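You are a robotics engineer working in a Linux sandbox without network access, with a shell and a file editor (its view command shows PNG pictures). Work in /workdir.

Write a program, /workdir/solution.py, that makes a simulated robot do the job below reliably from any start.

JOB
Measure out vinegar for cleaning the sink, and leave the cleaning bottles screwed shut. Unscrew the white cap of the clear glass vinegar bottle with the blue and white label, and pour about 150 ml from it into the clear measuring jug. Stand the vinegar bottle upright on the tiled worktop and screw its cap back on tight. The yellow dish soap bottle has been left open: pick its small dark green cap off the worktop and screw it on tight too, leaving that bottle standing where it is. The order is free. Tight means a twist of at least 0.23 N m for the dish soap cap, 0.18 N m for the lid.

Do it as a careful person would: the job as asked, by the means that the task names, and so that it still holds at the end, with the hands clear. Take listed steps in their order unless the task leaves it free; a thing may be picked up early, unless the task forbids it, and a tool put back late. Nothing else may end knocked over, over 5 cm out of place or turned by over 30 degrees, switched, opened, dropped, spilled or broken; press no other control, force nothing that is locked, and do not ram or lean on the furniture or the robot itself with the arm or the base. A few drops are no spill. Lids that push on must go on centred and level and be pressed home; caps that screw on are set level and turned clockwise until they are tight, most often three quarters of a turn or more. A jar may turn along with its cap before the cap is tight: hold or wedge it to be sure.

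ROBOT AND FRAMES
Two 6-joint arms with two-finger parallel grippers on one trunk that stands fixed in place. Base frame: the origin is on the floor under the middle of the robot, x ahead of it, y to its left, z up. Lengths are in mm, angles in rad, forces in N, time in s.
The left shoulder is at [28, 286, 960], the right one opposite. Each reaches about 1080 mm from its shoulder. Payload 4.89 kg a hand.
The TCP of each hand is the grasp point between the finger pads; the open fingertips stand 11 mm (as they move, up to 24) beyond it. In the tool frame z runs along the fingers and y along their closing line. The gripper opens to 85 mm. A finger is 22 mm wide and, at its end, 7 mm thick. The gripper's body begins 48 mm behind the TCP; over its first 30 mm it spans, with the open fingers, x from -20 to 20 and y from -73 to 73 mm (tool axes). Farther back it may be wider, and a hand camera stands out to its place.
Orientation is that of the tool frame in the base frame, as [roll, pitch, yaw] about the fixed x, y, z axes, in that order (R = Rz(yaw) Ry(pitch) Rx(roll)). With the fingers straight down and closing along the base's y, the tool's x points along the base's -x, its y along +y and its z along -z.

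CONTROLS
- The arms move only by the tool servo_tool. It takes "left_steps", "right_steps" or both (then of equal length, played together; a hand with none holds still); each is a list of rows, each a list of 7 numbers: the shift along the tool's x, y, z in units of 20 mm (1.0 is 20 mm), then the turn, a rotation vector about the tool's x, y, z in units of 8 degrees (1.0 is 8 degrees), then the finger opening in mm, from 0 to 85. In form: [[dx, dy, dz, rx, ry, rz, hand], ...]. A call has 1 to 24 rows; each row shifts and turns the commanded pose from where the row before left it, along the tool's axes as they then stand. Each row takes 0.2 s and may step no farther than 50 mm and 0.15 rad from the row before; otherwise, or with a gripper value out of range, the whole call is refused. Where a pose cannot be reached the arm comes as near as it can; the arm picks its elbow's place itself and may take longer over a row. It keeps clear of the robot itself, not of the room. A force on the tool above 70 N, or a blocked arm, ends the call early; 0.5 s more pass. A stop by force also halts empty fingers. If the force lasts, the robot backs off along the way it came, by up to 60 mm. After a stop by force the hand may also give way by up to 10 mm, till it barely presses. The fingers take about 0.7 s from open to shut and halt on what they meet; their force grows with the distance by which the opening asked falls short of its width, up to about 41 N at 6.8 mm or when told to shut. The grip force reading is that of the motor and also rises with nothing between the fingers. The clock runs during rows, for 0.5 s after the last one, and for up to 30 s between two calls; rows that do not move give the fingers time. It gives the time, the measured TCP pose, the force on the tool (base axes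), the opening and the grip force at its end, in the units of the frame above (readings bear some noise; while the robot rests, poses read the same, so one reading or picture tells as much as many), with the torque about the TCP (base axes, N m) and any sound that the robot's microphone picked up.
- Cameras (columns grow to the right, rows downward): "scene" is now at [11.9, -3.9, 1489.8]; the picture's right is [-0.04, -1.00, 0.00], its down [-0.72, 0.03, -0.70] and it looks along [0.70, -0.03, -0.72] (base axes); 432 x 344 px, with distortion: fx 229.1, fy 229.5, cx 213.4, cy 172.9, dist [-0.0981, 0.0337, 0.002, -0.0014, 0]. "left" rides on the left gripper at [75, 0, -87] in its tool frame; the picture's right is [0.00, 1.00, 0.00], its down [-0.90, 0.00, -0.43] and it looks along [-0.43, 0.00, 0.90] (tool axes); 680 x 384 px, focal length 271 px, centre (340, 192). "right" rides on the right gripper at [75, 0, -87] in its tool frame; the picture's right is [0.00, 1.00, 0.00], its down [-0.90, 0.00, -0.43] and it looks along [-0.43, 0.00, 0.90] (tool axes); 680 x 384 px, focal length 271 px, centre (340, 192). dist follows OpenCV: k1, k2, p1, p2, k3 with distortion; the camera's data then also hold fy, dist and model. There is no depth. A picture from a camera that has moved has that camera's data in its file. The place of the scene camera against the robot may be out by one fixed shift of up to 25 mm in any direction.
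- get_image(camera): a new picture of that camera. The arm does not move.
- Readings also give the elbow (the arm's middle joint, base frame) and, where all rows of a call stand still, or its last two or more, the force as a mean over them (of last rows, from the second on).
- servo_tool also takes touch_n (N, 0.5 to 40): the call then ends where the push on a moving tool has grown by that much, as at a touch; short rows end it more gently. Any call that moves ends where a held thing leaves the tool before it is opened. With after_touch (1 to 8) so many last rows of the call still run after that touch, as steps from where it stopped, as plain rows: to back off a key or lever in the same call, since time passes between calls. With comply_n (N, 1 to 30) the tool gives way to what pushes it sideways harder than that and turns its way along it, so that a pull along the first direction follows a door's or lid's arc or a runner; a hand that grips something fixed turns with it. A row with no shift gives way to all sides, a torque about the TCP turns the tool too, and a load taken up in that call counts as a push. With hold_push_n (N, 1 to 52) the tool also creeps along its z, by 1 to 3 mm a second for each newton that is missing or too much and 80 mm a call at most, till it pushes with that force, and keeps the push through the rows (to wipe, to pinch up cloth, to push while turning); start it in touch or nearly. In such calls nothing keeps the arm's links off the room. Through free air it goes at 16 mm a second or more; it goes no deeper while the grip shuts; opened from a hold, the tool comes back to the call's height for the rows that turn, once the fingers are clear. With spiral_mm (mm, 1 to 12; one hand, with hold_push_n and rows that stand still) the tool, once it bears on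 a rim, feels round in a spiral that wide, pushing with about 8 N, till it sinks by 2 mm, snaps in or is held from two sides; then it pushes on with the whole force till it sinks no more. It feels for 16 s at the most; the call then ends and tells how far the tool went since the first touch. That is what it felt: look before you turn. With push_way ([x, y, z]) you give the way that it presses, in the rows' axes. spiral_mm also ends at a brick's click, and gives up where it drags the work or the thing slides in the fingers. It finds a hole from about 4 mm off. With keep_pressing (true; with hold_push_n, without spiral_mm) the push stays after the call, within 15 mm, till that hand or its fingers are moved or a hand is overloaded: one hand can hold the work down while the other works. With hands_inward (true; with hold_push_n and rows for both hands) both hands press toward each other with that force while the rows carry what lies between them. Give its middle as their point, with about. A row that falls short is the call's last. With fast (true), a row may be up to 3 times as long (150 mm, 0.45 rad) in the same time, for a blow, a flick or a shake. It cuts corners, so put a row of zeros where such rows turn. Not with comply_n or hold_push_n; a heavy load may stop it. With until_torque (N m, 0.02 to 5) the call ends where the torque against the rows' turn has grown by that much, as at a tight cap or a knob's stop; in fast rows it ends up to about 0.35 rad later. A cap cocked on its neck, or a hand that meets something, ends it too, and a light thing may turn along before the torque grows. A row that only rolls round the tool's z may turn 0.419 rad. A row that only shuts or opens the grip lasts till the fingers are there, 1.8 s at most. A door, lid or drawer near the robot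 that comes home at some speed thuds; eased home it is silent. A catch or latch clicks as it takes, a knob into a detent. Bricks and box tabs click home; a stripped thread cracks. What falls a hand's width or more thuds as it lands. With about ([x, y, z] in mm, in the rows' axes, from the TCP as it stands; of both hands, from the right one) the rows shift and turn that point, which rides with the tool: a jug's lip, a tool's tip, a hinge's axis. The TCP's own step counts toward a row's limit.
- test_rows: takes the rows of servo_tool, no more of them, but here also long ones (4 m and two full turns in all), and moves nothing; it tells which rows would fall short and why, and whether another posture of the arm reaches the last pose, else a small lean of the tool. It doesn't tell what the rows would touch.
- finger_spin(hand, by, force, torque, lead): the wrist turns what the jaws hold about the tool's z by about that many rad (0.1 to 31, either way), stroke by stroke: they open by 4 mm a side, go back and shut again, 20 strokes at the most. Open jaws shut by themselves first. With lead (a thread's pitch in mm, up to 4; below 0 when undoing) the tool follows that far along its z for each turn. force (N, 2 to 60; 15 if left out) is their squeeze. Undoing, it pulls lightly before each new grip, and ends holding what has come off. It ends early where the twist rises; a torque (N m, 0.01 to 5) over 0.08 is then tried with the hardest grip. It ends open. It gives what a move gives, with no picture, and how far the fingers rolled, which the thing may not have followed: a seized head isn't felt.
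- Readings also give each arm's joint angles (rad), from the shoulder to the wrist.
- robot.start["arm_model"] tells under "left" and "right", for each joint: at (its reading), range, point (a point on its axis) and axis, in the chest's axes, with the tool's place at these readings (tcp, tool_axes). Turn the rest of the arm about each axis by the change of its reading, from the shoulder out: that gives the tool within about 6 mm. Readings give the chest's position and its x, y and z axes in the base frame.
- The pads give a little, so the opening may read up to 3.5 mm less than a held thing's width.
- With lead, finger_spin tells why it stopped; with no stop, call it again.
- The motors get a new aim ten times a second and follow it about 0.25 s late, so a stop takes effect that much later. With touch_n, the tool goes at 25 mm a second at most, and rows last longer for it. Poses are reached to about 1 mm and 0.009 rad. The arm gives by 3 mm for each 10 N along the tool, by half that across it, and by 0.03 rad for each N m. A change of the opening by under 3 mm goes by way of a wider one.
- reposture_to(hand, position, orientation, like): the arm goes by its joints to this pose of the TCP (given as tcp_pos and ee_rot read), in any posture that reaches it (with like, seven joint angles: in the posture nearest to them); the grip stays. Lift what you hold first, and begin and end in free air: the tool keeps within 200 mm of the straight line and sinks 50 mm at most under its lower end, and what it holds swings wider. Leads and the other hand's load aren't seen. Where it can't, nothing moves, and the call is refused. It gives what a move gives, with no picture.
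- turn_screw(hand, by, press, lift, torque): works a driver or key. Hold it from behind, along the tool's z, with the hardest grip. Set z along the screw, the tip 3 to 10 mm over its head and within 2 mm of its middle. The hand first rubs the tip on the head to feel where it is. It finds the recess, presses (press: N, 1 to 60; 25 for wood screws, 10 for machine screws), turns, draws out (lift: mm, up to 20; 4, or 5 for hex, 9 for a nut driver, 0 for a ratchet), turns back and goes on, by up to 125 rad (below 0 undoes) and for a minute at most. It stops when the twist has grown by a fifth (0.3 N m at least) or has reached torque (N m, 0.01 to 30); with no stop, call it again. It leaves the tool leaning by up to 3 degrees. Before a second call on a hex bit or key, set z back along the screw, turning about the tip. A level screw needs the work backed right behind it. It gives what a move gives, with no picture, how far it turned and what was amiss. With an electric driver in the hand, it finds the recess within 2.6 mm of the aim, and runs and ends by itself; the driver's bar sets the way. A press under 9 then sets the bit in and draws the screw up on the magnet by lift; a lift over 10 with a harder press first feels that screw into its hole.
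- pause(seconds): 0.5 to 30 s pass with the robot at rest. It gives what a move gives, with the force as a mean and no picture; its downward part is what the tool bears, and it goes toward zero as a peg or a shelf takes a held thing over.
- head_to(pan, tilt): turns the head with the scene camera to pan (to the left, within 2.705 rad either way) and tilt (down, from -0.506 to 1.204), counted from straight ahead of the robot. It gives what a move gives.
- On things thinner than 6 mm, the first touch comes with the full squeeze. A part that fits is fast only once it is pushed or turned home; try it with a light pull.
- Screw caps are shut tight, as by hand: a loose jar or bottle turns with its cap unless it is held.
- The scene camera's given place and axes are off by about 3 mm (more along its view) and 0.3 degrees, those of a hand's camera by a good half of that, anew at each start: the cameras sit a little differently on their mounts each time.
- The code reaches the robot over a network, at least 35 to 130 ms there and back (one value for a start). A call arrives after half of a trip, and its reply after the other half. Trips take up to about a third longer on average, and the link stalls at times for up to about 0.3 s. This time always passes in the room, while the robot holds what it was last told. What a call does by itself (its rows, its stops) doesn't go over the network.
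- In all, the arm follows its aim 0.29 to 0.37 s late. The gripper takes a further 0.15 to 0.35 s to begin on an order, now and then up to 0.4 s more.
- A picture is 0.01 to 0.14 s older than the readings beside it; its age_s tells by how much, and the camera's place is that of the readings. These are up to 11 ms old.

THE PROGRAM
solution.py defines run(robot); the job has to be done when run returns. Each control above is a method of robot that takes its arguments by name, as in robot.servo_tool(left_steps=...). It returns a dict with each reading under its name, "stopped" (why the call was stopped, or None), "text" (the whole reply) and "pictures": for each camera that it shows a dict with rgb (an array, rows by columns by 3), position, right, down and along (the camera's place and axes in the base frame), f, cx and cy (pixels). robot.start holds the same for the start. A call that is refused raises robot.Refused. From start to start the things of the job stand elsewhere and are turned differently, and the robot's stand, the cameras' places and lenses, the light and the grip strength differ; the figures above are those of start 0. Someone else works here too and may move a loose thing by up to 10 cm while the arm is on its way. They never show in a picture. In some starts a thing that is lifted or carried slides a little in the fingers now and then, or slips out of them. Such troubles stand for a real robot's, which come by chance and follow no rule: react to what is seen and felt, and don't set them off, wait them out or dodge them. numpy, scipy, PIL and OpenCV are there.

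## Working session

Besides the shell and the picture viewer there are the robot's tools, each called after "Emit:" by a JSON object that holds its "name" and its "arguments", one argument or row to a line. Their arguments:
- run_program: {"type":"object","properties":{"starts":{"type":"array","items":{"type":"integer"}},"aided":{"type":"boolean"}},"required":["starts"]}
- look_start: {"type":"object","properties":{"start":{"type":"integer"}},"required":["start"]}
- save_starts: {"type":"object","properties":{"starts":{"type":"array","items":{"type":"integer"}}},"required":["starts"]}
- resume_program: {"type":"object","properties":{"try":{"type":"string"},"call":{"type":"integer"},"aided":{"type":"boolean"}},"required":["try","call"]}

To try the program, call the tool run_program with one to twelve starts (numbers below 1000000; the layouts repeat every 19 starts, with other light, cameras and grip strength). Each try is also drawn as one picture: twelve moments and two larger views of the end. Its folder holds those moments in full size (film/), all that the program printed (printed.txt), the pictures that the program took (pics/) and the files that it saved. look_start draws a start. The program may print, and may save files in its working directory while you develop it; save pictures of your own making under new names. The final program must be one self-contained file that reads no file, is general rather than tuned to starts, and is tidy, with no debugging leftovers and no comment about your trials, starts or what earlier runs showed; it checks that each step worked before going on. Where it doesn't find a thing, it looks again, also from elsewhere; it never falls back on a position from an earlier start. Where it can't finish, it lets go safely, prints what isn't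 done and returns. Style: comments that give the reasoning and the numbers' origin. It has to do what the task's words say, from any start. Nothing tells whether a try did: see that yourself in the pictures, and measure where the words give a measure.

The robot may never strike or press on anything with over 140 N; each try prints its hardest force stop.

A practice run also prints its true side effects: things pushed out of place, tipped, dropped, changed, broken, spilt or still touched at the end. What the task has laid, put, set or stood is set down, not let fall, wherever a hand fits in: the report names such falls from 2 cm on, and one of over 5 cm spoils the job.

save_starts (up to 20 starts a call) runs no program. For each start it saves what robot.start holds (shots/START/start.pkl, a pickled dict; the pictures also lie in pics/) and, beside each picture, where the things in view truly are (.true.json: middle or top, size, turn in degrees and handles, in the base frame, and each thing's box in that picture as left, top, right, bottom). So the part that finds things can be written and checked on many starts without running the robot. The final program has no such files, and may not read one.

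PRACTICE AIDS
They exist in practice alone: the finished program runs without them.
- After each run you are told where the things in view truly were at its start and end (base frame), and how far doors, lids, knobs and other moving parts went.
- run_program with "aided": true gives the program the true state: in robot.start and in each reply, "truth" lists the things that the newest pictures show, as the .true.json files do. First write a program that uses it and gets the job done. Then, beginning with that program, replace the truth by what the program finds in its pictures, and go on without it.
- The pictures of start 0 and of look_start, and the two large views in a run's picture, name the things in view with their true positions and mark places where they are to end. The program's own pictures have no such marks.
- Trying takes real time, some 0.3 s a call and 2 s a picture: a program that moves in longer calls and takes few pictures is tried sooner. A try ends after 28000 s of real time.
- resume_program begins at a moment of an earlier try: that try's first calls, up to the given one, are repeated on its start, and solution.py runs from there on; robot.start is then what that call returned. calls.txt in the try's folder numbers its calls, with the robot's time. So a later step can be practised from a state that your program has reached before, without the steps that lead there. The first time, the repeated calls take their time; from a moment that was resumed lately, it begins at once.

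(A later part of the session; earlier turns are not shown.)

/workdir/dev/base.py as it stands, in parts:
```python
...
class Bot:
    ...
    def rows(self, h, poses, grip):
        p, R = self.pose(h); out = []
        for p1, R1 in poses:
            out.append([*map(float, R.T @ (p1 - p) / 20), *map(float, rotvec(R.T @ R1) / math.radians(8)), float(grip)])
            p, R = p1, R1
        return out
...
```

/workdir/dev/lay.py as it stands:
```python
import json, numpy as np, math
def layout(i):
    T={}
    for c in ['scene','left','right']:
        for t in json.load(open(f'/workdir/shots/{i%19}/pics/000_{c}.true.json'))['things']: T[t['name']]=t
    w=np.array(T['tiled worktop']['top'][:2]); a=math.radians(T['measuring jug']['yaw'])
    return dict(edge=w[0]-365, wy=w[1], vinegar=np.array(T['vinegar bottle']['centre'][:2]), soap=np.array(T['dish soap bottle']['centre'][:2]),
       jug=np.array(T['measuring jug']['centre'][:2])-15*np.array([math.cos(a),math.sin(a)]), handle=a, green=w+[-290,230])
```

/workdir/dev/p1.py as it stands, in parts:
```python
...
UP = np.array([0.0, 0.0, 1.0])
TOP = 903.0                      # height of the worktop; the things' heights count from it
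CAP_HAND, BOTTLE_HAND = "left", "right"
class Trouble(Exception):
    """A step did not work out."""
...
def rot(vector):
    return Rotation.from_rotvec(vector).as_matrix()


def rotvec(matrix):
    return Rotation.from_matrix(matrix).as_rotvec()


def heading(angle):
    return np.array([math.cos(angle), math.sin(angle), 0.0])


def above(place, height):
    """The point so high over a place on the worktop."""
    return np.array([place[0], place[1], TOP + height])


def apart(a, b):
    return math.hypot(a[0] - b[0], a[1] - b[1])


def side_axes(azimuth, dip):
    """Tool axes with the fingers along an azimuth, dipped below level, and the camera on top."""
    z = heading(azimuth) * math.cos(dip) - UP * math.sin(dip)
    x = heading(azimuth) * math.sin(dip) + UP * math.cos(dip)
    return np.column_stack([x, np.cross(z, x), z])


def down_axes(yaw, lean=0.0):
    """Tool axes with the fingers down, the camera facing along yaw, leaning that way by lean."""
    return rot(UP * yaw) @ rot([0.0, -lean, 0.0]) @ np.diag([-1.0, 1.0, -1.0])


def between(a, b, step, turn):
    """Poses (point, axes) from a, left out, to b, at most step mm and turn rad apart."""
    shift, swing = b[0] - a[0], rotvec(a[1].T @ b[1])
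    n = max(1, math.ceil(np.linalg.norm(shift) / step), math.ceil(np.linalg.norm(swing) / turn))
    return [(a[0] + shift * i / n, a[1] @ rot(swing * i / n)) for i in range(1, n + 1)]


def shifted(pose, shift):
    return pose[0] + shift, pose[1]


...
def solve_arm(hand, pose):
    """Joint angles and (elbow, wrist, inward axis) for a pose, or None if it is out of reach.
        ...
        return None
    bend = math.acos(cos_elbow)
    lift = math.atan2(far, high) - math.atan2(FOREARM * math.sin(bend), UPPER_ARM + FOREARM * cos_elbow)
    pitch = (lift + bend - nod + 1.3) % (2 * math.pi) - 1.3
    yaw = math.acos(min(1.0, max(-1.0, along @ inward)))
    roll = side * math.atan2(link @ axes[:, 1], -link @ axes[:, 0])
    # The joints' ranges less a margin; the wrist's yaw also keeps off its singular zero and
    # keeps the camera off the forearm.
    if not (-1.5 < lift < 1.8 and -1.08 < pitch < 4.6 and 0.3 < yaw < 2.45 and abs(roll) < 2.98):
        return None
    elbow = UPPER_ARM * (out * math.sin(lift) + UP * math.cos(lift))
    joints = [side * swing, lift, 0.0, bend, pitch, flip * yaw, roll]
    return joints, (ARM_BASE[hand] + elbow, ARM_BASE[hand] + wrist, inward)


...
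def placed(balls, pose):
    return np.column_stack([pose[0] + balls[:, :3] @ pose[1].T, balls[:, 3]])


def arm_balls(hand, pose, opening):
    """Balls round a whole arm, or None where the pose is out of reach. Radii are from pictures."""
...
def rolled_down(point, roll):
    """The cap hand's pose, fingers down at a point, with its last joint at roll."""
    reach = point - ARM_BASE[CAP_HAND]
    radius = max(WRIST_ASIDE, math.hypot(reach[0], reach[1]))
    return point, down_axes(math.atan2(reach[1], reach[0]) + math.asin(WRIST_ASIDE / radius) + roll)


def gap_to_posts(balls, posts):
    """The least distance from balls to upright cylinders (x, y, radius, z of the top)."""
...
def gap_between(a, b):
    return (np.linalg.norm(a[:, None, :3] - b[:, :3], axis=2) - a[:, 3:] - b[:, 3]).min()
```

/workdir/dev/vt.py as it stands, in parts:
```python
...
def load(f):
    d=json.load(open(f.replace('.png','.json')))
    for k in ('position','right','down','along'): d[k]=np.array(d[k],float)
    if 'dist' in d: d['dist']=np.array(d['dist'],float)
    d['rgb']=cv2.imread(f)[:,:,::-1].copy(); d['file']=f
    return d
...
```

View /workdir/pics/m.png

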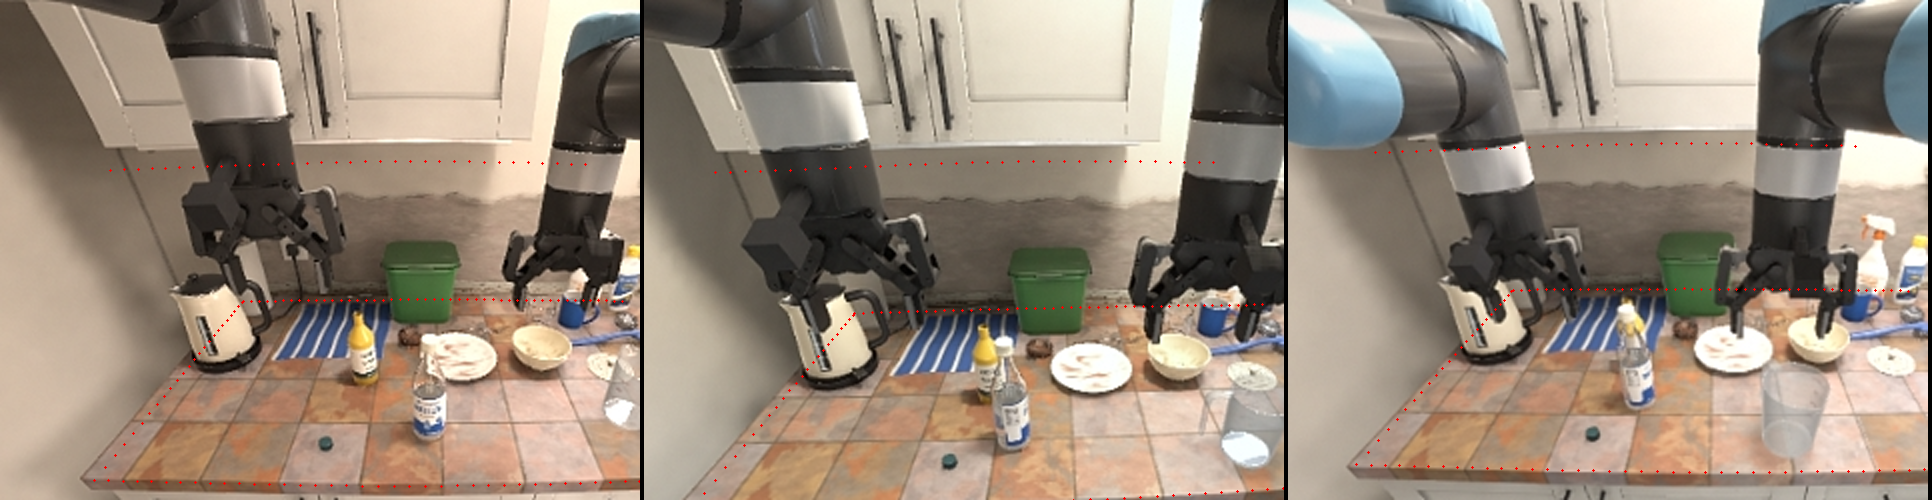

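```bash
cd /workdir/dev && df -h /workdir | tail -1 && cat > p3.py <<'EOF'


# ---------------------------------------------------------------------------- driving the robot

class Hands:
    """The robot's controls in terms of poses in the base frame."""

    def __init__(self, robot):
        self.robot = robot
        self.reading = dict(robot.start)
        self.opening = {"left": 85.0, "right": 85.0}
        # Rows go on from the commanded pose, not from the measured one, so it is kept here.
        self.aim = {hand: self.pose(hand) for hand in self.opening}

    def call(self, control, **arguments):
        reply = getattr(self.robot, control)(**arguments)
        self.reading.update(reply)
        return reply

    def pose(self, hand):
        return (np.array(self.reading[hand + "_tcp_pos"], float),
                Rotation.from_euler("xyz", self.reading[hand + "_ee_rot"]).as_matrix())

    def width(self, hand):
        return self.reading[hand + "_grip_width"]

    def roll(self, hand):
        return self.reading[hand + "_joint angles"][-1]

    def weigh(self, hand, seconds):
        """The weight that the hand bears, in N; its noise is about 0.14 / sqrt(seconds)."""
        return -self.call("pause", seconds=seconds)[hand + "_mean force"][2]

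    def follow(self, hand, poses, **options):
        """Go through poses, one a row. Returns why the robot stopped early, or None."""
        for first in range(0, len(poses), 24):
            rows, (point, axes) = [], self.aim[hand]
            for next_point, next_axes in poses[first:first + 24]:
                shift = axes.T @ (next_point - point) / 20.0
                swing = rotvec(axes.T @ next_axes) / math.radians(8.0)
                rows.append([*shift.tolist(), *swing.tolist(), self.opening[hand]])
                point, axes = next_point, next_axes
            stopped = self.call("servo_tool", **{hand + "_steps": rows}, **options)["stopped"]
            self.aim[hand] = self.pose(hand) if stopped or "hold_push_n" in options else (point, axes)
            if stopped:
                return stopped
        return None

    def line(self, hand, pose, step=35.0, turn=0.13, **options):
        """Go straight to a pose; two rows at rest let the arm, 0.3 s late, catch up."""
        return self.follow(hand, between(self.aim[hand], pose, step, turn) + [pose] * 2, **options)

    def centre(self, hand, pose):
        """Work off the joints' play of about 1 mm by the measured pose."""
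        for _ in range(4):
            point, axes = self.pose(hand)
            miss, swing = pose[0] - point, rotvec(pose[1] @ axes.T)
            if math.hypot(miss[0], miss[1]) < 0.6 and np.linalg.norm(swing) < 0.01:
                break
            aim = self.aim[hand]
            self.line(hand, (aim[0] + 0.7 * miss, rot(0.7 * swing) @ aim[1]))

    def grip(self, hand, opening):
        self.opening[hand] = float(opening)
        self.follow(hand, [self.aim[hand]])
        self.follow(hand, [self.aim[hand]])
        return self.width(hand)

    def spin(self, hand, **arguments):
        stopped = self.call("finger_spin", hand=hand, **arguments)["stopped"]
        self.aim[hand] = self.pose(hand)
        return stopped or ""

    def reposture(self, hand, pose):
        self.call("reposture_to", hand=hand, position=pose[0].tolist(), like=solve_arm(hand, pose)[0],
                  orientation=Rotation.from_matrix(pose[1]).as_euler("xyz").tolist())
        self.aim[hand] = self.pose(hand)


# ---------------------------------------------------------------------------- planning

GRIP_HEIGHT = 82.0      # both bottles are straight here, and the wrist clears the worktop
STAND_OFF = 110.0       # the bottle hand comes down this far short of a bottle and looks again
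SAFE_GAP, AMPLE_GAP = 8.0, 35.0
CROCKERY_DEPTH = 250.0  # the crockery begins this far behind the worktop's front edge
CUPBOARD_DEPTH, CUPBOARD_Z = 365.0, 1435.0   # the wall cupboard's handles and underside


class Room:
    """What stands where, and which ways are free."""

    def __init__(self, hands):
        self.hands = hands
        self.front = self.left_end = None     # x of the worktop's front edge, y of its left end
        self.places = {}                      # thing -> (x, y), for things that stand on the worktop
        self.handle = None                    # the azimuth of the jug's handle, once seen
        self.load = {"left": None, "right": None}   # balls round what a hand carries, in its frame

    def posts(self, without=()):
        posts = [(*place, radius, TOP + height) for thing, place in self.places.items()
                 if thing not in without for radius, height in thing.hull]
        if JUG in self.places and JUG not in without:
            # The handle stands out to 105 mm from the jug's axis; unseen, it may be on any side.
            sides = np.arange(12) * math.pi / 6 if self.handle is None else [self.handle]
            posts += [(*(self.places[JUG] + 83 * heading(a)[:2]), 22, TOP + 135) for a in sides]
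        return posts

    def balls(self, hand, pose=None, opening=None):
        """Balls round an arm and its load, as it stands now unless a pose is given."""
        pose = self.hands.aim[hand] if pose is None else pose
        balls = arm_balls(hand, pose, self.hands.width(hand) if opening is None else opening)
        if balls is None or self.load[hand] is None:
            return balls
        return np.vstack([balls, placed(self.load[hand], pose)])

    def gap(self, hand, poses, without=(), opening=None, alone=False):
        """The least clearance of an arm over some poses; minus infinity if one is out of reach."""
        balls = [self.balls(hand, pose, opening) for pose in poses]
        if any(b is None for b in balls):
            return -math.inf
        balls = np.vstack(balls)
        gap = gap_to_posts(balls, self.posts(without))
        other = None if alone else self.balls("left" if hand == "right" else "right")
        if other is not None:
            gap = min(gap, gap_between(balls, other))
        if self.front is not None:
            x, y, z, radius = balls.T
            cupboard = np.hypot(np.maximum(self.front + CUPBOARD_DEPTH - x, 0), np.maximum(CUPBOARD_Z - z, 0))
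            gap = min(gap, (np.minimum(cupboard, self.left_end - y) - radius).min())
        return gap

    def route(self, hand, goal, without=()):
        """Rows' poses to a goal: up, across and down, as low as is amply clear, else the clearest."""
        start = self.hands.aim[hand]
        ends = self.gap(hand, [start, goal], without)
        best_gap, best = -math.inf, None
        level = max(start[0][2], goal[0][2])
        for back in (0.0, 120.0, 240.0):
            for z in [level] + [z for z in (1120.0, 1200.0, 1260.0, 1320.0) if z > level + 10]:
                a, b = ((np.array([*pose[0][:2], z]), pose[1]) for pose in (start, goal))
                middle = (a[0] + b[0]) / 2 - [back, 0, 0]
                halfway = middle, a[1] @ rot(rotvec(a[1].T @ b[1]) / 2)
                # The cap hand may have to roll the long way round, to stay in its joint's range.
                for via in [halfway] + [(middle, rot(UP * math.pi) @ halfway[1])] * (hand == CAP_HAND):
                    poses = []
                    for leg in ((start, a), (a, via), (via, b), (b, goal)):
                        poses += between(*leg, 35.0, 0.13) + [leg[1]] * (leg[1] is not via)
                    gap = self.gap(hand, poses, without)
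                    if gap > best_gap:
                        best_gap, best = gap, poses
                    if gap > -math.inf and gap >= min(AMPLE_GAP, ends - 3):
                        return poses + [goal]
        if best is None or best_gap < min(SAFE_GAP, ends - 3):
            raise Trouble(f"no clear way for the {hand} arm")
        return best + [goal]

    @staticmethod
    def way_in(place, azimuth, dip):
        """The bottle hand's poses over its stand-off, at it, and round a bottle."""
        grasp = above(place, GRIP_HEIGHT), side_axes(azimuth, dip)
        stand_off = shifted(grasp, -STAND_OFF * heading(azimuth) + 20 * UP)
        return shifted(stand_off, 200 * UP - 30 * heading(azimuth)), stand_off, grasp

    def way_in_poses(self, place, azimuth, dip):
        over, stand_off, grasp = self.way_in(place, azimuth, dip)
        return [over] + between(over, stand_off, 70, 1) + between(stand_off, grasp, 40, 1)

    def side_grasps(self, bottle, without=()):
        """(merit, gap, azimuth, dip) of the free ways to a bottle, the best first."""
        ways = []
        for dip in (0.2, 0.05):         # nearly level, the arm reaches 30 mm farther
            for azimuth in np.arange(-0.5, 1.75, 0.1):
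                poses = self.way_in_poses(self.places[bottle], azimuth, dip)
                gap = self.gap(BOTTLE_HAND, poses, (bottle, *without), 85.0, alone=True)
                if gap > SAFE_GAP:
                    ways.append((min(gap, 50.0) - 15 * abs(azimuth - 0.5) + 30 * dip, gap, azimuth, dip))
        return sorted(ways, reverse=True)

    def cap_hand_gap(self, bottle, place):
        """The cap hand's clearance while it looks at and turns the cap of a bottle at a place."""
        poses = [rolled_down(above(place, bottle.height + rise), roll)
                 for rise in (10.0, 70.0) for roll in (-2.4, -0.8, 0.8, 2.4)]
        return self.gap(CAP_HAND, poses, (bottle,), 50.0, alone=True)

    def vinegar_place(self, near, dip):
        """(place, azimuth) to stand the vinegar bottle at, as near to a given place as may be.

        Both hands have to get at it there, and it must leave the ways to the soap bottle and to
        loose caps free.
        """
        soap_ways = []
        if SOAP in self.places:
            for _, gap, azimuth, soap_dip in self.side_grasps(SOAP, without=(VINEGAR,)):
                poses = self.way_in_poses(self.places[SOAP], azimuth, soap_dip)
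                soap_ways.append((gap - 40 * max(0.0, azimuth - 1.0),
                                  np.vstack([arm_balls(BOTTLE_HAND, pose, 85.0) for pose in poses])))
        spots = [np.array([self.front + depth, y]) for depth in np.arange(90.0, CROCKERY_DEPTH - 50, 35.0)
                 for y in np.arange(-200.0, self.left_end - 230, 35.0)]
        if self.front + 70 < near[0]:
            spots.append(np.array(near))
        others = self.posts(without=(VINEGAR,))
        best_gap, best = SAFE_GAP, None
        for spot in sorted(spots, key=lambda s: apart(s, near)):
            hull = [(*spot, radius, TOP + height) for radius, height in VINEGAR.hull]
            # 90 mm round its axis leave room for a gripper at it or at its neighbour.
            gap = min([apart(spot, post) - post[2] - 90.0 for post in others] + [AMPLE_GAP])
            if gap > best_gap and soap_ways:
                gap = min(gap, max(min(g, gap_to_posts(balls, hull) - 10) for g, balls in soap_ways))
            if gap > best_gap:
                gap = min(gap, self.cap_hand_gap(VINEGAR, spot))
            for azimuth in (0.5, 0.7, 0.3, 0.9, 0.1, 1.1, -0.1):
                if gap > best_gap:
                    poses = self.way_in_poses(spot, azimuth, dip)
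                    poses.append(shifted(poses[-1], 130 * UP))
                    own = min(gap, self.gap(BOTTLE_HAND, poses, (VINEGAR,), 85.0, alone=True))
                    if own > best_gap:
                        best_gap, best = own, (spot, azimuth)
        if best is None:
            raise Trouble("no free place for the vinegar bottle")
        return best

    def pouring_pose(self, azimuth, side, tilt, mouth, upright):
        """The bottle hand's pose with the bottle tilted toward the jug (side 1: to the right).

        mouth is the bottle's mouth and upright its axes when standing, both in the tool's frame.
        Level, the mouth is 42 mm over the rim, which the body (33 mm) then clears, and 15 mm
        short of the jug's axis, as the stream falls forward. Less tilted, it is higher, so that
        the bottle's foot stays over the rim.
        """
        lean = max(0.0, math.cos(tilt))
        axes = rot(heading(azimuth) * side * tilt) @ rot(UP * azimuth) @ upright.T
        back = side * heading(azimuth + math.pi / 2) * (15 + 130 * lean ** 3)
        return above(self.places[JUG], JUG.height + 42 + 215 * lean) + back - axes @ mouth, axes

    def pouring_way(self, mouth, upright):
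        """(azimuth, side) with the most room for the whole tilt."""
        ways = []
        for side in (1, -1):
            for azimuth in np.arange(-0.6, 1.3, 0.15):
                poses = [self.pouring_pose(azimuth, side, t, mouth, upright) for t in np.linspace(0, 1.8, 9)]
                gap = min(self.gap(BOTTLE_HAND, poses, (JUG,)), self.gap(BOTTLE_HAND, poses) + 45)
                # The bottle's foot stays over the worktop's bare front part.
                foot = poses[-1][0] + poses[-1][1] @ (mouth - VINEGAR.height * upright[:, 2])
                deep = max(0.0, foot[0] - self.front - CROCKERY_DEPTH)
                if gap > 20:
                    ways.append((min(gap, 50.0) - 10 * abs(azimuth - 0.2) + 5 * side - deep / 5, azimuth, side))
        if not ways:
            raise Trouble("no room to pour into the jug")
        return max(ways)[1:]
EOF
cat > p2_stub.py <<'EOF'


@dataclass(frozen=True)
class Thing:
    name: str
    height: float
    width: float
    hull: tuple

VINEGAR = Thing("vinegar bottle", 233.0, 66.0, ((34, 150), (26, 185), (17, 237)))
SOAP = Thing("dish soap bottle", 186.0, 60.0, ((31, 145), (15, 190)))
JUG = Thing("measuring jug", 145.0, 120.0, ((68, 145),))
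WHITE_CAP = Thing("lid", 18.0, 32.0, ((16, 18),))
GREEN_CAP = Thing("dish soap cap", 16.0, 27.0, ((14, 16),))
EOF
cat > tplan.py <<'EOF'
import sys,time
exec(open('p1.py').read()+open('p2_stub.py').read()+open('p3.py').read())
from lay import layout
np.set_printoptions(precision=2,suppress=True)
class H:
    aim={'left':(np.array([380,400,1300.]),down_axes(-0.5,0.3)),'right':(np.array([400,-250,1300.]),side_axes(0.4,0.5))}
    def width(s,h): return 64
for i in range(19):
    L=layout(i); r=Room(H()); r.front=L['edge']; r.left_end=L['wy']+690
    r.places={VINEGAR:L['vinegar'],SOAP:L['soap'],JUG:L['jug'],GREEN_CAP:L['green']}; r.handle=None
    t=time.time()
    w=r.side_grasps(VINEGAR); r.handle=L['handle']; w2=r.side_grasps(VINEGAR); r.handle=None
    g=r.cap_hand_gap(VINEGAR,L['vinegar']); 
    pl=r.vinegar_place(L['vinegar'],0.2); r.places[VINEGAR]=pl[0]; ws=r.side_grasps(SOAP); g2=r.cap_hand_gap(SOAP,L['soap'])
    del r.places[VINEGAR]
    U=side_axes(0,0.2).T; m=U[:,2]*151
    r.load['right']=np.array([[*(U[:,2]*(h-82)),ra] for h,ra in ((25,36),(60,35),(95,35),(130,34),(165,25),(195,17),(222,17))])
    pw=r.pouring_way(m,U)
    print(i,np.array(w[0][1:]) if w else None,np.array(w2[0][1:]),round(g) if g>-1e9 else g,L['vinegar'],pl,np.array(ws[0][1:]),len(ws),round(g2),np.array(pw),round(time.time()-t,1))
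EOF
python3 tplan.py
```

```text
/dev/vda        252G  1.5G   80G   2% /
0 [56.91  0.5   0.2 ] [68.5  0.5  0.2] 161 [594. -32.] (array([650., 290.]), 0.5) [80.14  0.5   0.2 ] 20 26 [0.15 1.  ] 0.5
1 [70.76  0.5   0.2 ] [88.79  0.5   0.2 ] 154 [610. 113.] (array([650., -25.]), 0.1) [38.11  0.4   0.2 ] 5 17 [0.15 1.  ] 0.5
2 [49.38 -0.    0.2 ] [50.58  0.2   0.2 ] 135 [634.  34.] (array([634.,  34.]), 0.1) [59.22  0.5   0.2 ] 9 143 [0.15 1.  ] 0.5
3 [44.87  0.1   0.2 ] [50.54  0.2   0.2 ] 120 [508. -66.] (array([600., 255.]), 0.5) [55.59  0.4   0.2 ] 12 93 [0.15 1.  ] 0.4
4 [49.43  0.5   0.2 ] [55.41  0.5   0.2 ] 157 [600. -49.] (array([600., -49.]), 0.5) [49.   0.1  0.2] 5 58 [0.15 1.  ] 0.5
5 [56.86  0.5   0.2 ] [68.77  0.5   0.2 ] 74 [563.  29.] (array([600., 255.]), 0.5) [65.57  0.5   0.2 ] 18 55 [0.15 1.  ] 0.5
6 [25.72  0.1   0.2 ] [51.25  0.2   0.2 ] 113 [514. -85.] (array([600., 290.]), 0.5) [66.63  0.5   0.2 ] 16 71 [0.15 1.  ] 0.5
7 [75.2  0.5  0.2] [75.2  0.5  0.2] 144 [627. 161.] (array([650.,  45.]), 0.3) [34.6   0.6   0.05] 2 98 [0.15 1.  ] 0.5
8 [50.56  0.5   0.2 ] [56.74  0.5   0.2 ] 87 [505. 131.] (array([600., 325.]), 0.5) [58.64  0.5   0.2 ] 13 65 [0.15 1.  ] 0.5
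9 [51.67  0.5   0.2 ] [60.36  0.5   0.2 ] 154 [554.  16.] (array([554.,  16.]), 0.5) [49.66  0.4   0.2 ] 10 138 [0.15 1.  ] 0.5
10 [84.11  0.5   0.2 ] [84.11  0.5   0.2 ] 102 [590.  83.] (array([545.,  45.]), 0.5) [50.94  1.4   0.2 ] 5 52 [0.15 1.  ] 0.5
11 [57.99  0.5   0.2 ] [57.99  0.5   0.2 ] 163 [595. 166.] (array([665.,  10.]), 0.1) [50.67  0.5   0.2 ] 5 99 [0.15 1.  ] 0.5
12 [96.44  0.5   0.2 ] [105.82   0.5    0.2 ] 179 [623.  -3.] (array([630., -25.]), 0.5) [47.96  0.2   0.05] 5 62 [0.15 1.  ] 0.5
13 [83.76  0.5   0.2 ] [103.26   0.5    0.2 ] 119 [655. -17.] (array([655., -17.]), 0.5) [54.98  0.1   0.2 ] 5 15 [0.15 1.  ] 0.4
14 [141.42   0.5    0.2 ] [155.57   0.5    0.2 ] 177 [524. -10.] (array([495., -25.]), 0.5) [57.31  1.4   0.2 ] 7 37 [0.15 1.  ] 0.3
15 [48.95  0.3   0.2 ] [52.76  0.3   0.2 ] 93 [558.  75.] (array([565., 325.]), 0.5) [53.21  0.5   0.2 ] 13 64 [0.15 1.  ] 0.4Traceback (most recent call last):
  File "/workdir/dev/tplan.py", line 19, in <module>
    print(i,np.array(w[0][1:]) if w else None,np.array(w2[0][1:]),round(g) if g>-1e9 else g,L['vinegar'],pl,np.array(ws[0][1:]),len(ws),round(g2),np.array(pw),round(time.time()-t,1))
                                                       ~~^^^
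IndexError: list index out of range
```

```bash
cd /workdir/dev && cat > t2.py <<'EOF'
import sys,time
exec(open('p1.py').read()+open('p2_stub.py').read()+open('p3.py').read())
from lay import layout
np.set_printoptions(precision=2,suppress=True,linewidth=200)
class H:
    aim={'left':(np.array([380,400,1300.]),down_axes(-0.5,0.3)),'right':(np.array([400,-250,1300.]),side_axes(0.4,0.5))}
    def width(s,h): return 64
for i in (16,17,18,7,11):
    L=layout(i); r=Room(H()); r.front=L['edge']; r.left_end=L['wy']+690
    r.places={SOAP:L['soap'],JUG:L['jug'],GREEN_CAP:L['green']}; r.handle=L['handle']
    print(i)
    for GRIP_HEIGHT in (82,105):
      for dip in (0.05,0.2,0.35):
        print(GRIP_HEIGHT,dip,np.round([r.gap('right',r.way_in_poses(L['soap'],a,dip),(SOAP,),85,True) for a in np.arange(0,1.5,.1)]))
    r.places[VINEGAR]=L['vinegar']; GRIP_HEIGHT=82
    print('vin',np.round([r.gap('right',r.way_in_poses(L['vinegar'],a,0.2),(VINEGAR,),85,True) for a in np.arange(-.5,1.5,.1)]))
EOF
python3 t2.py
```

```text
16
82 0.05 [-inf -inf -inf  38.  32.  30.  30.  31.  20.  15.  14.  -7. -35. -48. -38.]
82 0.2 [-inf -inf -inf -inf  55.  53.  53.  54.  53.  48.  29.  -3. -28. -35. -inf]
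82 0.35 [-inf -inf -inf -inf -inf -inf -inf  50.  52.  49.  42. -inf -inf -inf -inf]
105 0.05 [-inf -inf -inf  59.  55.  53.  53.  54.  42.  38.  27.  -7. -35. -48. -38.]
105 0.2 [-inf -inf -inf -inf -inf  75.  75.  72.  69.  66.  35.   7.  -9. -12. -inf]
105 0.35 [-inf -inf -inf -inf -inf -inf -inf -inf -inf  53. -inf -inf -inf -inf -inf]
vin [-inf -inf -inf -inf -inf -inf   3.  -2. -10. -17. -23. -28. -38. -48. -57. -63. -65. -61. -75. -inf]
17
82 0.05 [-inf -inf  29.  30.  34.  40.  47.  31.  19.  10.   8. -26. -51. -54. -65.]
82 0.2 [-inf -inf  47.  49.  52.  56.  61.  64.  53.  46.  14. -16. -25. -35. -40.]
82 0.35 [-inf  62.  63.  64.  67.  70.  72.  73.  74.  62.  36.  17.  10.  -2.  -4.]
105 0.05 [-inf -inf  52.  53.  56.  61.  66.  53.  40.  33.  11. -25. -41. -51. -51.]
105 0.2 [-inf -inf  69.  71.  73.  76.  80.  85.  74.  55.  25.   3.  -5. -16. -18.]
105 0.35 [-inf  85.  85.  86.  88.  91.  94.  95.  96.  75.  52.  37.  28.  20.  18.]
vin [-inf -inf -inf -inf -inf -inf  64.  52.  45.  39.  25.  13.   5. -10. -33. -51. -51. -61. -inf -inf]
18
82 0.05 [-inf  53.  49.  43.  27.  18.  14.   1. -34. -65. -74. -65. -33.   1.  32.]
82 0.2 [-inf  61.  66.  66.  63.  56.  39.   3. -29. -41. -41. -36. -27.   2.  31.]
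82 0.35 [-inf -inf  63.  75.  80.  81.  51.  23.   3.  -5.  -6.  -3.   3. -inf -inf]
105 0.05 [-inf  67.  65.  59.  49.  41.  37.   1. -34. -51. -54. -51. -33.   1.  32.]
105 0.2 [-inf  71.  79.  81.  80.  77.  44.  12. -10. -18. -18. -17.  -8.  12. -inf]
105 0.35 [-inf -inf  70.  87.  95.  90.  62.  39.  23.  18.  17.  18.  22. -inf -inf]
vin [-inf -inf -inf -inf -inf -inf  62.  63.  65.  54.  42.  37.  35.  26.  -5. -36. -48. -54. -54. -48.]
7
82 0.05 [-inf -inf -inf -inf -inf -inf  35.  32.  32.  33.  39.  49.  62.  57. -inf]
82 0.2 [-inf -inf -inf -inf -inf -inf -inf -inf -inf  59.  64. -inf -inf -inf -inf]
82 0.35 [-inf -inf -inf -inf -inf -inf -inf -inf -inf -inf -inf -inf -inf -inf -inf]
105 0.05 [-inf -inf -inf -inf -inf -inf  57.  55.  55.  56.  61.  69.  79. -inf -inf]
105 0.2 [-inf -inf -inf -inf -inf -inf -inf -inf -inf -inf -inf -inf -inf -inf -inf]
105 0.35 [-inf -inf -inf -inf -inf -inf -inf -inf -inf -inf -inf -inf -inf -inf -inf]
vin [-inf -inf -inf -inf -inf -inf  64.  65.  68.  71.  75.  76.  59.  47.  40.  37.  21. -15. -40. -42.]
11
82 0.05 [-inf -inf -inf -inf  30.  30.  30.  33.  39.  47.  53.  48.  41.  21. -inf]
82 0.2 [-inf -inf -inf -inf -inf  51.  51.  54.  58.  64.  68.  48. -inf -inf -inf]
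82 0.35 [-inf -inf -inf -inf -inf -inf -inf -inf -inf -inf -inf -inf -inf -inf -inf]
105 0.05 [-inf -inf -inf -inf  53.  53.  53.  55.  60.  66.  72.  67.  50.  27. -inf]
105 0.2 [-inf -inf -inf -inf -inf -inf  74.  76.  79.  84.  72.  49. -inf -inf -inf]
105 0.35 [-inf -inf -inf -inf -inf -inf -inf -inf -inf -inf -inf -inf -inf -inf -inf]
vin [-inf -inf -inf -inf -inf -inf -inf  57.  57.  57.  58.  59.  60.  54.  45.  39.  37.   3. -30. -41.]
```

```bash
cd /workdir/dev && python3 - <<'EOF'
s=open('p1.py').read()
s=s.replace("0.3 < yaw < 2.45","0.3 < yaw < 2.55")
open('p1.py','w').write(s)
s=open('p2_stub.py').read()
s=s.replace("((68, 145),)","((60, 145),)")
open('p2_stub.py','w').write(s)
s=open('p3.py').read()
s=s.replace("""            # The handle stands out to 105 mm from the jug's axis; unseen, it may be on any side.
            sides = np.arange(12) * math.pi / 6 if self.handle is None else [self.handle]
            posts += [(*(self.places[JUG] + 83 * heading(a)[:2]), 22, TOP + 135) for a in sides]
""","""            # The handle stands out to 105 mm from the jug's axis and the spout, opposite, to 74.
            # As long as the handle is unseen, it may be on any side.
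            sides = np.arange(12) * math.pi / 6 if self.handle is None else [self.handle]
            posts += [(*(self.places[JUG] + out * heading(a)[:2]), radius, TOP + height)
                      for a in sides for out, radius, height in ((83, 22, 135), (-54, 20, 145))]
""")
open('p3.py','w').write(s)
EOF
cat > job0.py <<'EOF'

import json
class Job:
    def __init__(self, robot):
        self.hands = Hands(robot); self.room = Room(self.hands)
        self.truth = {}; self.log = open('looks.jsonl', 'w'); self.n = 0
        h = self.hands; call = h.call
        def logged(control, **kw):
            rep = call(control, **kw); self.n += 1
            extra = [l for l in rep['text'].split('\n') if not l.startswith(('left_', 'right_', 'left joints', 'right joints', 'chest', 'head', 'time_s', 'taken'))]
            if extra: print('   >>', self.n, rep['time_s'], control, [e[:130] for e in extra])
            self.note(rep)
            return rep
        h.call = logged
        self.note(robot.start)
    def note(self, rep):
        for t in rep.get('truth') or []:
            old = self.truth.get(t['name'])
            if old and 'centre' in t and 'foot_top_z' in t and old['foot_top_z'][0] < 908 and t['foot_top_z'][0] < 908 and apart(old['centre'], t['centre']) > 8:
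                print('MOVED', self.n, rep['time_s'], t['name'], old['centre'], t['centre'], old['yaw'], t['yaw'], t['tilt'])
            self.truth[t['name']] = t
    def look(self, tag, *cams):
        h = self.hands
        for c in cams:
            rep = h.call('get_image', camera=c)
            self.log.write(json.dumps(dict(tag=tag, cam=c, n=self.n, truth=self.truth, seen=[t['name'] for t in rep['truth']], reading={k: v for k, v in rep.items() if k not in ('text', 'pictures', 'truth')})) + '\n'); self.log.flush()
        for th in (VINEGAR, SOAP, JUG, GREEN_CAP):
            t = self.truth.get(th.name)
            if t and t['foot_top_z'][0] < 908:
                self.room.places[th] = np.array(t['centre'][:2])
                if th is JUG:
                    self.room.handle = math.radians(t['yaw']); self.room.places[th] -= 15 * heading(self.room.handle)[:2]
            else:
                self.room.places.pop(th, None)
    def inhand(self, hand, th, tag):
        p, R = self.hands.pose(hand); t = self.truth[th.name]
        o = R.T @ (np.array(t['centre']) - p)
        print('INHAND', self.n, tag, th.name, o.round(1), 'tilt', t['tilt'], 'w', self.hands.width(hand))
        return o
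    def go(self, hand, goal, without=()):
        s = self.hands.follow(hand, self.room.route(hand, goal, without))
        if s:
            self.look('stopped', 'left', 'right', 'scene'); raise Trouble(s)
    def grasp(self, bottle):
        h, room = self.hands, self.room
        for _ in range(3):
            place = room.places[bottle]
            _, gap, az, dip = room.side_grasps(bottle)[0]
            print('grasp', bottle.name, round(gap), round(az, 2), dip)
            over, off, grasp = room.way_in(place, az, dip)
            self.go('right', over); self.look('over_' + bottle.name, 'right', 'left')
            if apart(place, room.places[bottle]) > 8: continue
            h.line('right', off); self.look('off_' + bottle.name, 'right')
            if apart(place, room.places[bottle]) > 8: h.line('right', over); continue
            h.line('right', grasp, step=10, touch_n=4); self.look('at_' + bottle.name, 'right')
            if apart(place, room.places[bottle]) > 8: h.line('right', off); h.line('right', over); continue
            print('width', h.grip('right', 0), h.reading['right_gripper_force']); self.look('held_' + bottle.name, 'right')
            self.inhand('right', bottle, 'grasp')
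            return az, dip
    def release(self, bottle, az, dip):
        h = self.hands
        h.grip('right', 85)
        over, off, grasp = self.room.way_in(h.pose('right')[0], az, dip)
        h.line('right', off, step=20); self.look('left_' + bottle.name, 'right'); h.line('right', over)
    def screw_on(self, bottle, cap, torque):
        h = self.hands
        place = self.room.places[bottle]
        for roll in (-0.4, 2.7):
            self.go('left', rolled_down(above(place, bottle.height + 75), roll), (bottle,)); self.look('mouth_' + bottle.name, 'left')
        o = self.inhand('left', cap, 'over')
        place = self.room.places[bottle] + np.random.normal(0, 1, 2)
        p, R = rolled_down(above(place, bottle.height + cap.height / 2), 2.7); p = p - R @ o
        h.line('left', (p + 5 * UP, R), step=15); h.centre('left', (p + 5 * UP, R))
        s = h.line('left', (p - 16 * UP, R), step=2, touch_n=4)
        self.look('touch_' + bottle.name, 'left')
        print('touch sunk', (p - h.pose('left')[0]).round(1), np.array(self.truth[cap.name]['centre'][:2]) - self.room.places[bottle])
        if p[2] - h.pose('left')[0][2] < 4:
            h.follow('left', [h.aim['left']] * 3, hold_push_n=8, spiral_mm=6)
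            self.look('spiral_' + bottle.name, 'left')
            print('spiral sunk', (p - h.pose('left')[0]).round(1), np.array(self.truth[cap.name]['centre'][:2]) - self.room.places[bottle], self.truth[bottle.name]['tilt'])
        for k in range(2):
            a = h.aim['left']
            s = h.follow('left', [(a[0], rot(-UP * 0.14 * i) @ a[1]) for i in range(1, 20)], hold_push_n=4, until_torque=0.15)
            print('turn sunk', (p - h.pose('left')[0]).round(1), h.roll('left'), h.reading['left_moment'], h.reading['left_ft_force'])
            if s: break
        h.spin('left', by=12, force=30, lead=3, torque=torque)
        self.look('tight_' + bottle.name, 'left')
        print('final', self.truth[cap.name], self.truth[bottle.name])
        h.grip('left', 55); h.line('left', shifted(h.aim['left'], 60 * UP)); self.look('shut_' + bottle.name, 'left')
    def run(self):
        h, room = self.hands, self.room
        w = self.truth['tiled worktop']['top']; room.front, room.left_end = w[0] - 365, w[1] + 690
        park = (np.array([400, 380, 1290.]), down_axes(-0.6, 0.3))
        self.look('start')
        h.line('left', (np.array([430, 150, 1320.]), down_axes(0.0, 0.3))); self.look('survey', 'left')
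        h.line('left', park); self.look('survey', 'left')
        h.line('right', (np.array([340, -250, 1320.]), down_axes(0)))
        h.reposture('right', (np.array([420, -300, 1300.]), side_axes(0.1, 0.55))); h.line('right', h.aim['right']); self.look('survey', 'right', 'scene')
        h.line('right', (np.array([430, -100, 1300.]), side_axes(0.2, 0.55))); self.look('survey', 'right')
        az, dip = self.grasp(VINEGAR)
        home = room.places[VINEGAR]
        h.opening['left'] = 55.0
        for roll in (0.4, -2.7):
            self.go('left', rolled_down(above(home, 233 + 50), roll), (VINEGAR,)); self.look('lid', 'left')
        c = np.array(self.truth['lid']['centre']); pose = rolled_down(c + 12 * UP, -2.7)
        h.line('left', pose, step=8); h.centre('left', pose); h.grip('left', 0); self.look('lid_gripped', 'left')
        h.spin('left', by=-15, force=40, lead=-3)
        h.line('left', shifted(h.aim['left'], 60 * UP), step=10); self.look('lid_off', 'left'); self.inhand('left', WHITE_CAP, 'off')
        p, R = h.pose('right'); mouth = R.T @ (above(room.places[VINEGAR], 233) - p); U = side_axes(0, dip).T
        self.go('left', (np.array([room.front + 130, max(home[1], room.places[JUG][1] + 200) + 200, 1230]), down_axes(-1.2, 0.3)))
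        self.look('watch', 'left'); self.inhand('left', WHITE_CAP, 'watch')
        s = h.line('right', shifted(h.aim['right'], 20 * UP), step=5); w0 = h.weigh('right', 20); print('weight', w0)
        self.look('lifted', 'right'); self.inhand('right', VINEGAR, 'lifted')
        room.load['right'] = np.array([[*(U[:, 2] * (z - 82)), r] for z, r in ((25, 36), (60, 35), (95, 35), (130, 34), (165, 25), (195, 17), (222, 17))])
        paz, side = room.pouring_way(mouth, U); print('pour', paz, side)
        P = lambda d: room.pouring_pose(paz, side, math.radians(d), mouth, U)
        self.go('right', P(0)); self.look('pour0', 'left', 'right', 'scene'); self.inhand('right', VINEGAR, 'pour0')
        h.line('right', P(0))
        h.follow('right', [P(d) for d in range(4, 73, 4)]); d = 72; lost = 0
        self.look('pour72', 'left', 'right'); self.inhand('right', VINEGAR, 'pour72')
        trace = []
        while lost < 1.42 and d < 110:
            d += 2 if lost < 0.3 else max(0.3, (1.486 - lost) / 0.4)
            h.follow('right', between(h.aim['right'], P(d), 5, 0.02))
            if lost >= 0.3: h.weigh('right', 7)
            lost = w0 - h.weigh('right', 3 if lost < 0.3 else 10); trace.append((round(d, 1), round(lost, 2)))
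        print(trace)
        self.look('poured', 'left', 'right'); self.inhand('right', VINEGAR, 'poured')
        h.follow('right', [P(x) for x in np.linspace(d, 0, 23)]); print('POURED', (w0 - h.weigh('right', 20)) / 0.0099)
        spot, az = room.vinegar_place(home, dip); print('place', spot, az)
        self.go('left', park)
        pose = room.way_in(spot, az, dip)[2]
        self.go('right', shifted(pose, 20 * UP)); self.look('placing', 'right', 'left'); self.inhand('right', VINEGAR, 'placing')
        h.line('right', shifted(pose, -10 * UP), step=2, touch_n=8); room.load['right'] = None
        h.grip('right', 76); h.grip('right', 0); self.look('placed', 'right', 'left'); self.inhand('right', VINEGAR, 'placed')
        self.screw_on(VINEGAR, WHITE_CAP, 0.3)
        self.go('left', park)
        self.release(VINEGAR, az, dip)
        self.go('right', (np.array([430, -100, 1300.]), side_axes(0.2, 0.55))); self.look('survey2', 'right', 'left')
        for _ in range(3):
            place = room.places[GREEN_CAP]
            gap, roll = max((min(40, room.gap('left', [rolled_down(above(place, z), r) for z in (26, 80, 140, 200)], (GREEN_CAP,), 50)) - abs(r), r) for r in np.arange(-2.8, 2.9, 0.2))
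            self.go('left', rolled_down(above(place, 290), roll)); self.look('green_far', 'left')
            if apart(place, room.places[GREEN_CAP]) > 8: continue
            h.line('left', rolled_down(above(place, 65), roll)); self.look('green_near', 'left')
            if apart(place, room.places[GREEN_CAP]) > 8: continue
            break
        pose = rolled_down(above(place, 26), roll)
        h.line('left', pose, step=5, touch_n=5); h.centre('left', pose); h.grip('left', 0); self.look('green_gripped', 'left'); self.inhand('left', GREEN_CAP, 'gripped')
        h.line('left', shifted(pose, 40 * UP), step=10); self.look('green_lifted', 'left'); self.inhand('left', GREEN_CAP, 'lifted')
        self.go('left', park)
        az, dip = self.grasp(SOAP)
        self.screw_on(SOAP, GREEN_CAP, 0.34)
        self.go('left', park)
        self.release(SOAP, az, dip)
        self.go('right', (np.array([430, -100, 1300.]), side_axes(0.2, 0.55))); self.look('end', 'right', 'left')

def run(robot):
    try:
        Job(robot).run()
        print('DONE')
    except Exception:
        import traceback; print(traceback.format_exc()[-700:])
    print(' ' * 2500)
EOF
cat p1.py p2_stub.py p3.py job0.py > ../solution.py
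```

```text
(no output)
```

Emit:
{"name": "run_program", "arguments": {
  "starts": [1,3,16],
  "aided": true
}}

```text
start 1: the program ran to its end; ended at 306 s after 133 calls; force stops 0; side effects: dish soap is still touched; dish soap/cap is still touched; picture: runs/007_start1/film.png
truly, at the start (base frame, mm): vinegar bottle middle [610.0, 113.0, 1019.0], turned 57.0 degrees; measuring jug middle [560.0, -277.0, 975.0], turned -135.0 degrees; tiled worktop top [820.0, 20.0, 903.0], turned -90.0 degrees; dish soap bottle middle [761.0, 279.0, 996.0], turned -14.0 degrees; lid middle [610.0, 113.0, 1130.0], turned 57.0 degrees; dish soap cap middle [530.0, 250.0, 911.0], turned -90.0 degrees
truly, at the end (base frame, mm): vinegar bottle middle [546.0, 79.0, 1019.0], turned 44.0 degrees; measuring jug middle [560.0, -277.0, 975.0], turned -135.0 degrees; dish soap bottle middle [762.0, 279.0, 996.0], turned -14.0 degrees; dish soap cap middle [404.0, 375.0, 1272.0], turned -120.0 degrees; dish cloth middle [969.0, 309.0, 904.0], its own corners [[811.0, 465.0, 904.0], [814.0, 162.0, 905.0], [1118.0, 159.0, 904.0], [1115.0, 461.0, 906.0]], 100% lying open; kettle switch middle [772.0, 512.0, 941.0], turned to 0.0 degrees (shut 0.0, open 14.0); worn rusty scourer middle [895.0, 90.0, 920.0], turned -50.0 degrees; kettle middle [855.0, 567.0, 1017.0], turned -70.0 degrees; lid middle [546.0, 79.0, 1131.0], turned 92.0 degrees; side plate middle [810.0, -40.0, 913.0], turned -90.0 degrees; kettle base middle [844.0, 597.0, 914.0], turned -70.0 degrees; kettle lid middle [846.0, 594.0, 1118.0], turned to -0.0 degrees (shut 0.0, open 82.0); food waste caddy middle [1065.0, 60.0, 997.0], turned -90.0 degrees; food waste caddy lid middle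 [1064.0, 60.0, 1098.0], turned to -0.0 degrees (shut 0.0, open 108.0); teaspoon middle [1153.0, 300.0, 910.0], turned -88.0 degrees; kettle base cord middle [1093.0, 506.0, 930.0]
truly, parts that move: kettle switch turns from 0 (shut) to 14 (open) degrees: 0 at the start, 0 to 0 on the way, 0 at the end; kettle lid turns from 0 (shut) to 82 (open) degrees: -0 at the start, -0 to -0 on the way, -0 at the end; food waste caddy lid turns from 0 (shut) to 108 (open) degrees: -0 at the start, -0 to -0 on the way, -0 at the end

start 3: the program ran to its end; ended at 356 s after 155 calls; force stops 0; side effects: none; picture: runs/007_start3/film.png
truly, at the start (base frame, mm): vinegar bottle middle [508.0, -66.0, 1019.0], turned -142.0 degrees; measuring jug middle [490.0, -277.0, 975.0], turned 74.0 degrees; tiled worktop top [770.0, -80.0, 903.0], turned -90.0 degrees; dish soap bottle middle [612.0, 56.0, 996.0], turned -141.0 degrees; lid middle [508.0, -66.0, 1130.0], turned -142.0 degrees; dish soap cap middle [480.0, 150.0, 911.0], turned -90.0 degrees
truly, at the end (base frame, mm): vinegar bottle middle [495.0, 289.0, 1019.0], turned -134.0 degrees; measuring jug middle [490.0, -277.0, 975.0], turned 74.0 degrees; tiled worktop top [770.0, -80.0, 903.0], turned -90.0 degrees; dish soap bottle middle [611.0, 57.0, 996.0], turned -141.0 degrees; lid middle [495.0, 289.0, 1131.0], turned -65.0 degrees; dish soap cap middle [611.0, 57.0, 1084.0], turned 149.0 degrees; kettle lid middle [796.0, 494.0, 1118.0], turned to -0.0 degrees (shut 0.0, open 82.0)
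truly, parts that move: kettle lid turns from 0 (shut) to 82 (open) degrees: -0 at the start, -0 to -0 on the way, -0 at the end; kettle switch turns from 0 (shut) to 14 (open) degrees: 0 at the start, 0 to 0 on the way, 0 at the end; food waste caddy lid turns from 0 (shut) to 108 (open) degrees: -0 at the start, -0 to -0 on the way, -0 at the end

start 16: the program ran to its end; ended at 212 s after 74 calls; force stops 0; side effects: vinegar is still touched; vinegar/cap is still touched; picture: runs/007_start16/film.png
truly, at the start (base frame, mm): vinegar bottle middle [566.0, 63.0, 1019.0], turned 41.0 degrees; measuring jug middle [581.0, -78.0, 975.0], turned -13.0 degrees; tiled worktop top [820.0, 20.0, 903.0], turned -90.0 degrees; dish soap bottle middle [680.0, 346.0, 996.0], turned -13.0 degrees; lid middle [566.0, 63.0, 1130.0], turned 41.0 degrees
truly, at the end (base frame, mm): vinegar bottle middle [546.0, 68.0, 1189.0], turned 44.0 degrees; measuring jug middle [581.0, -78.0, 975.0], turned -13.0 degrees; dish soap bottle middle [680.0, 346.0, 996.0], turned -13.0 degrees; lid middle [405.0, 378.0, 1278.0], turned -172.0 degrees; dish soap cap middle [530.0, 250.0, 911.0], turned -90.0 degrees; side plate middle [810.0, -40.0, 913.0], turned -90.0 degrees; worn rusty scourer middle [895.0, 90.0, 920.0], turned -50.0 degrees
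truly, parts that move: kettle switch turns from 0 (shut) to 14 (open) degrees: 0 at the start, 0 to 0 on the way, 0 at the end; kettle lid turns from 0 (shut) to 82 (open) degrees: -0 at the start, -0 to -0 on the way, -0 at the end
```

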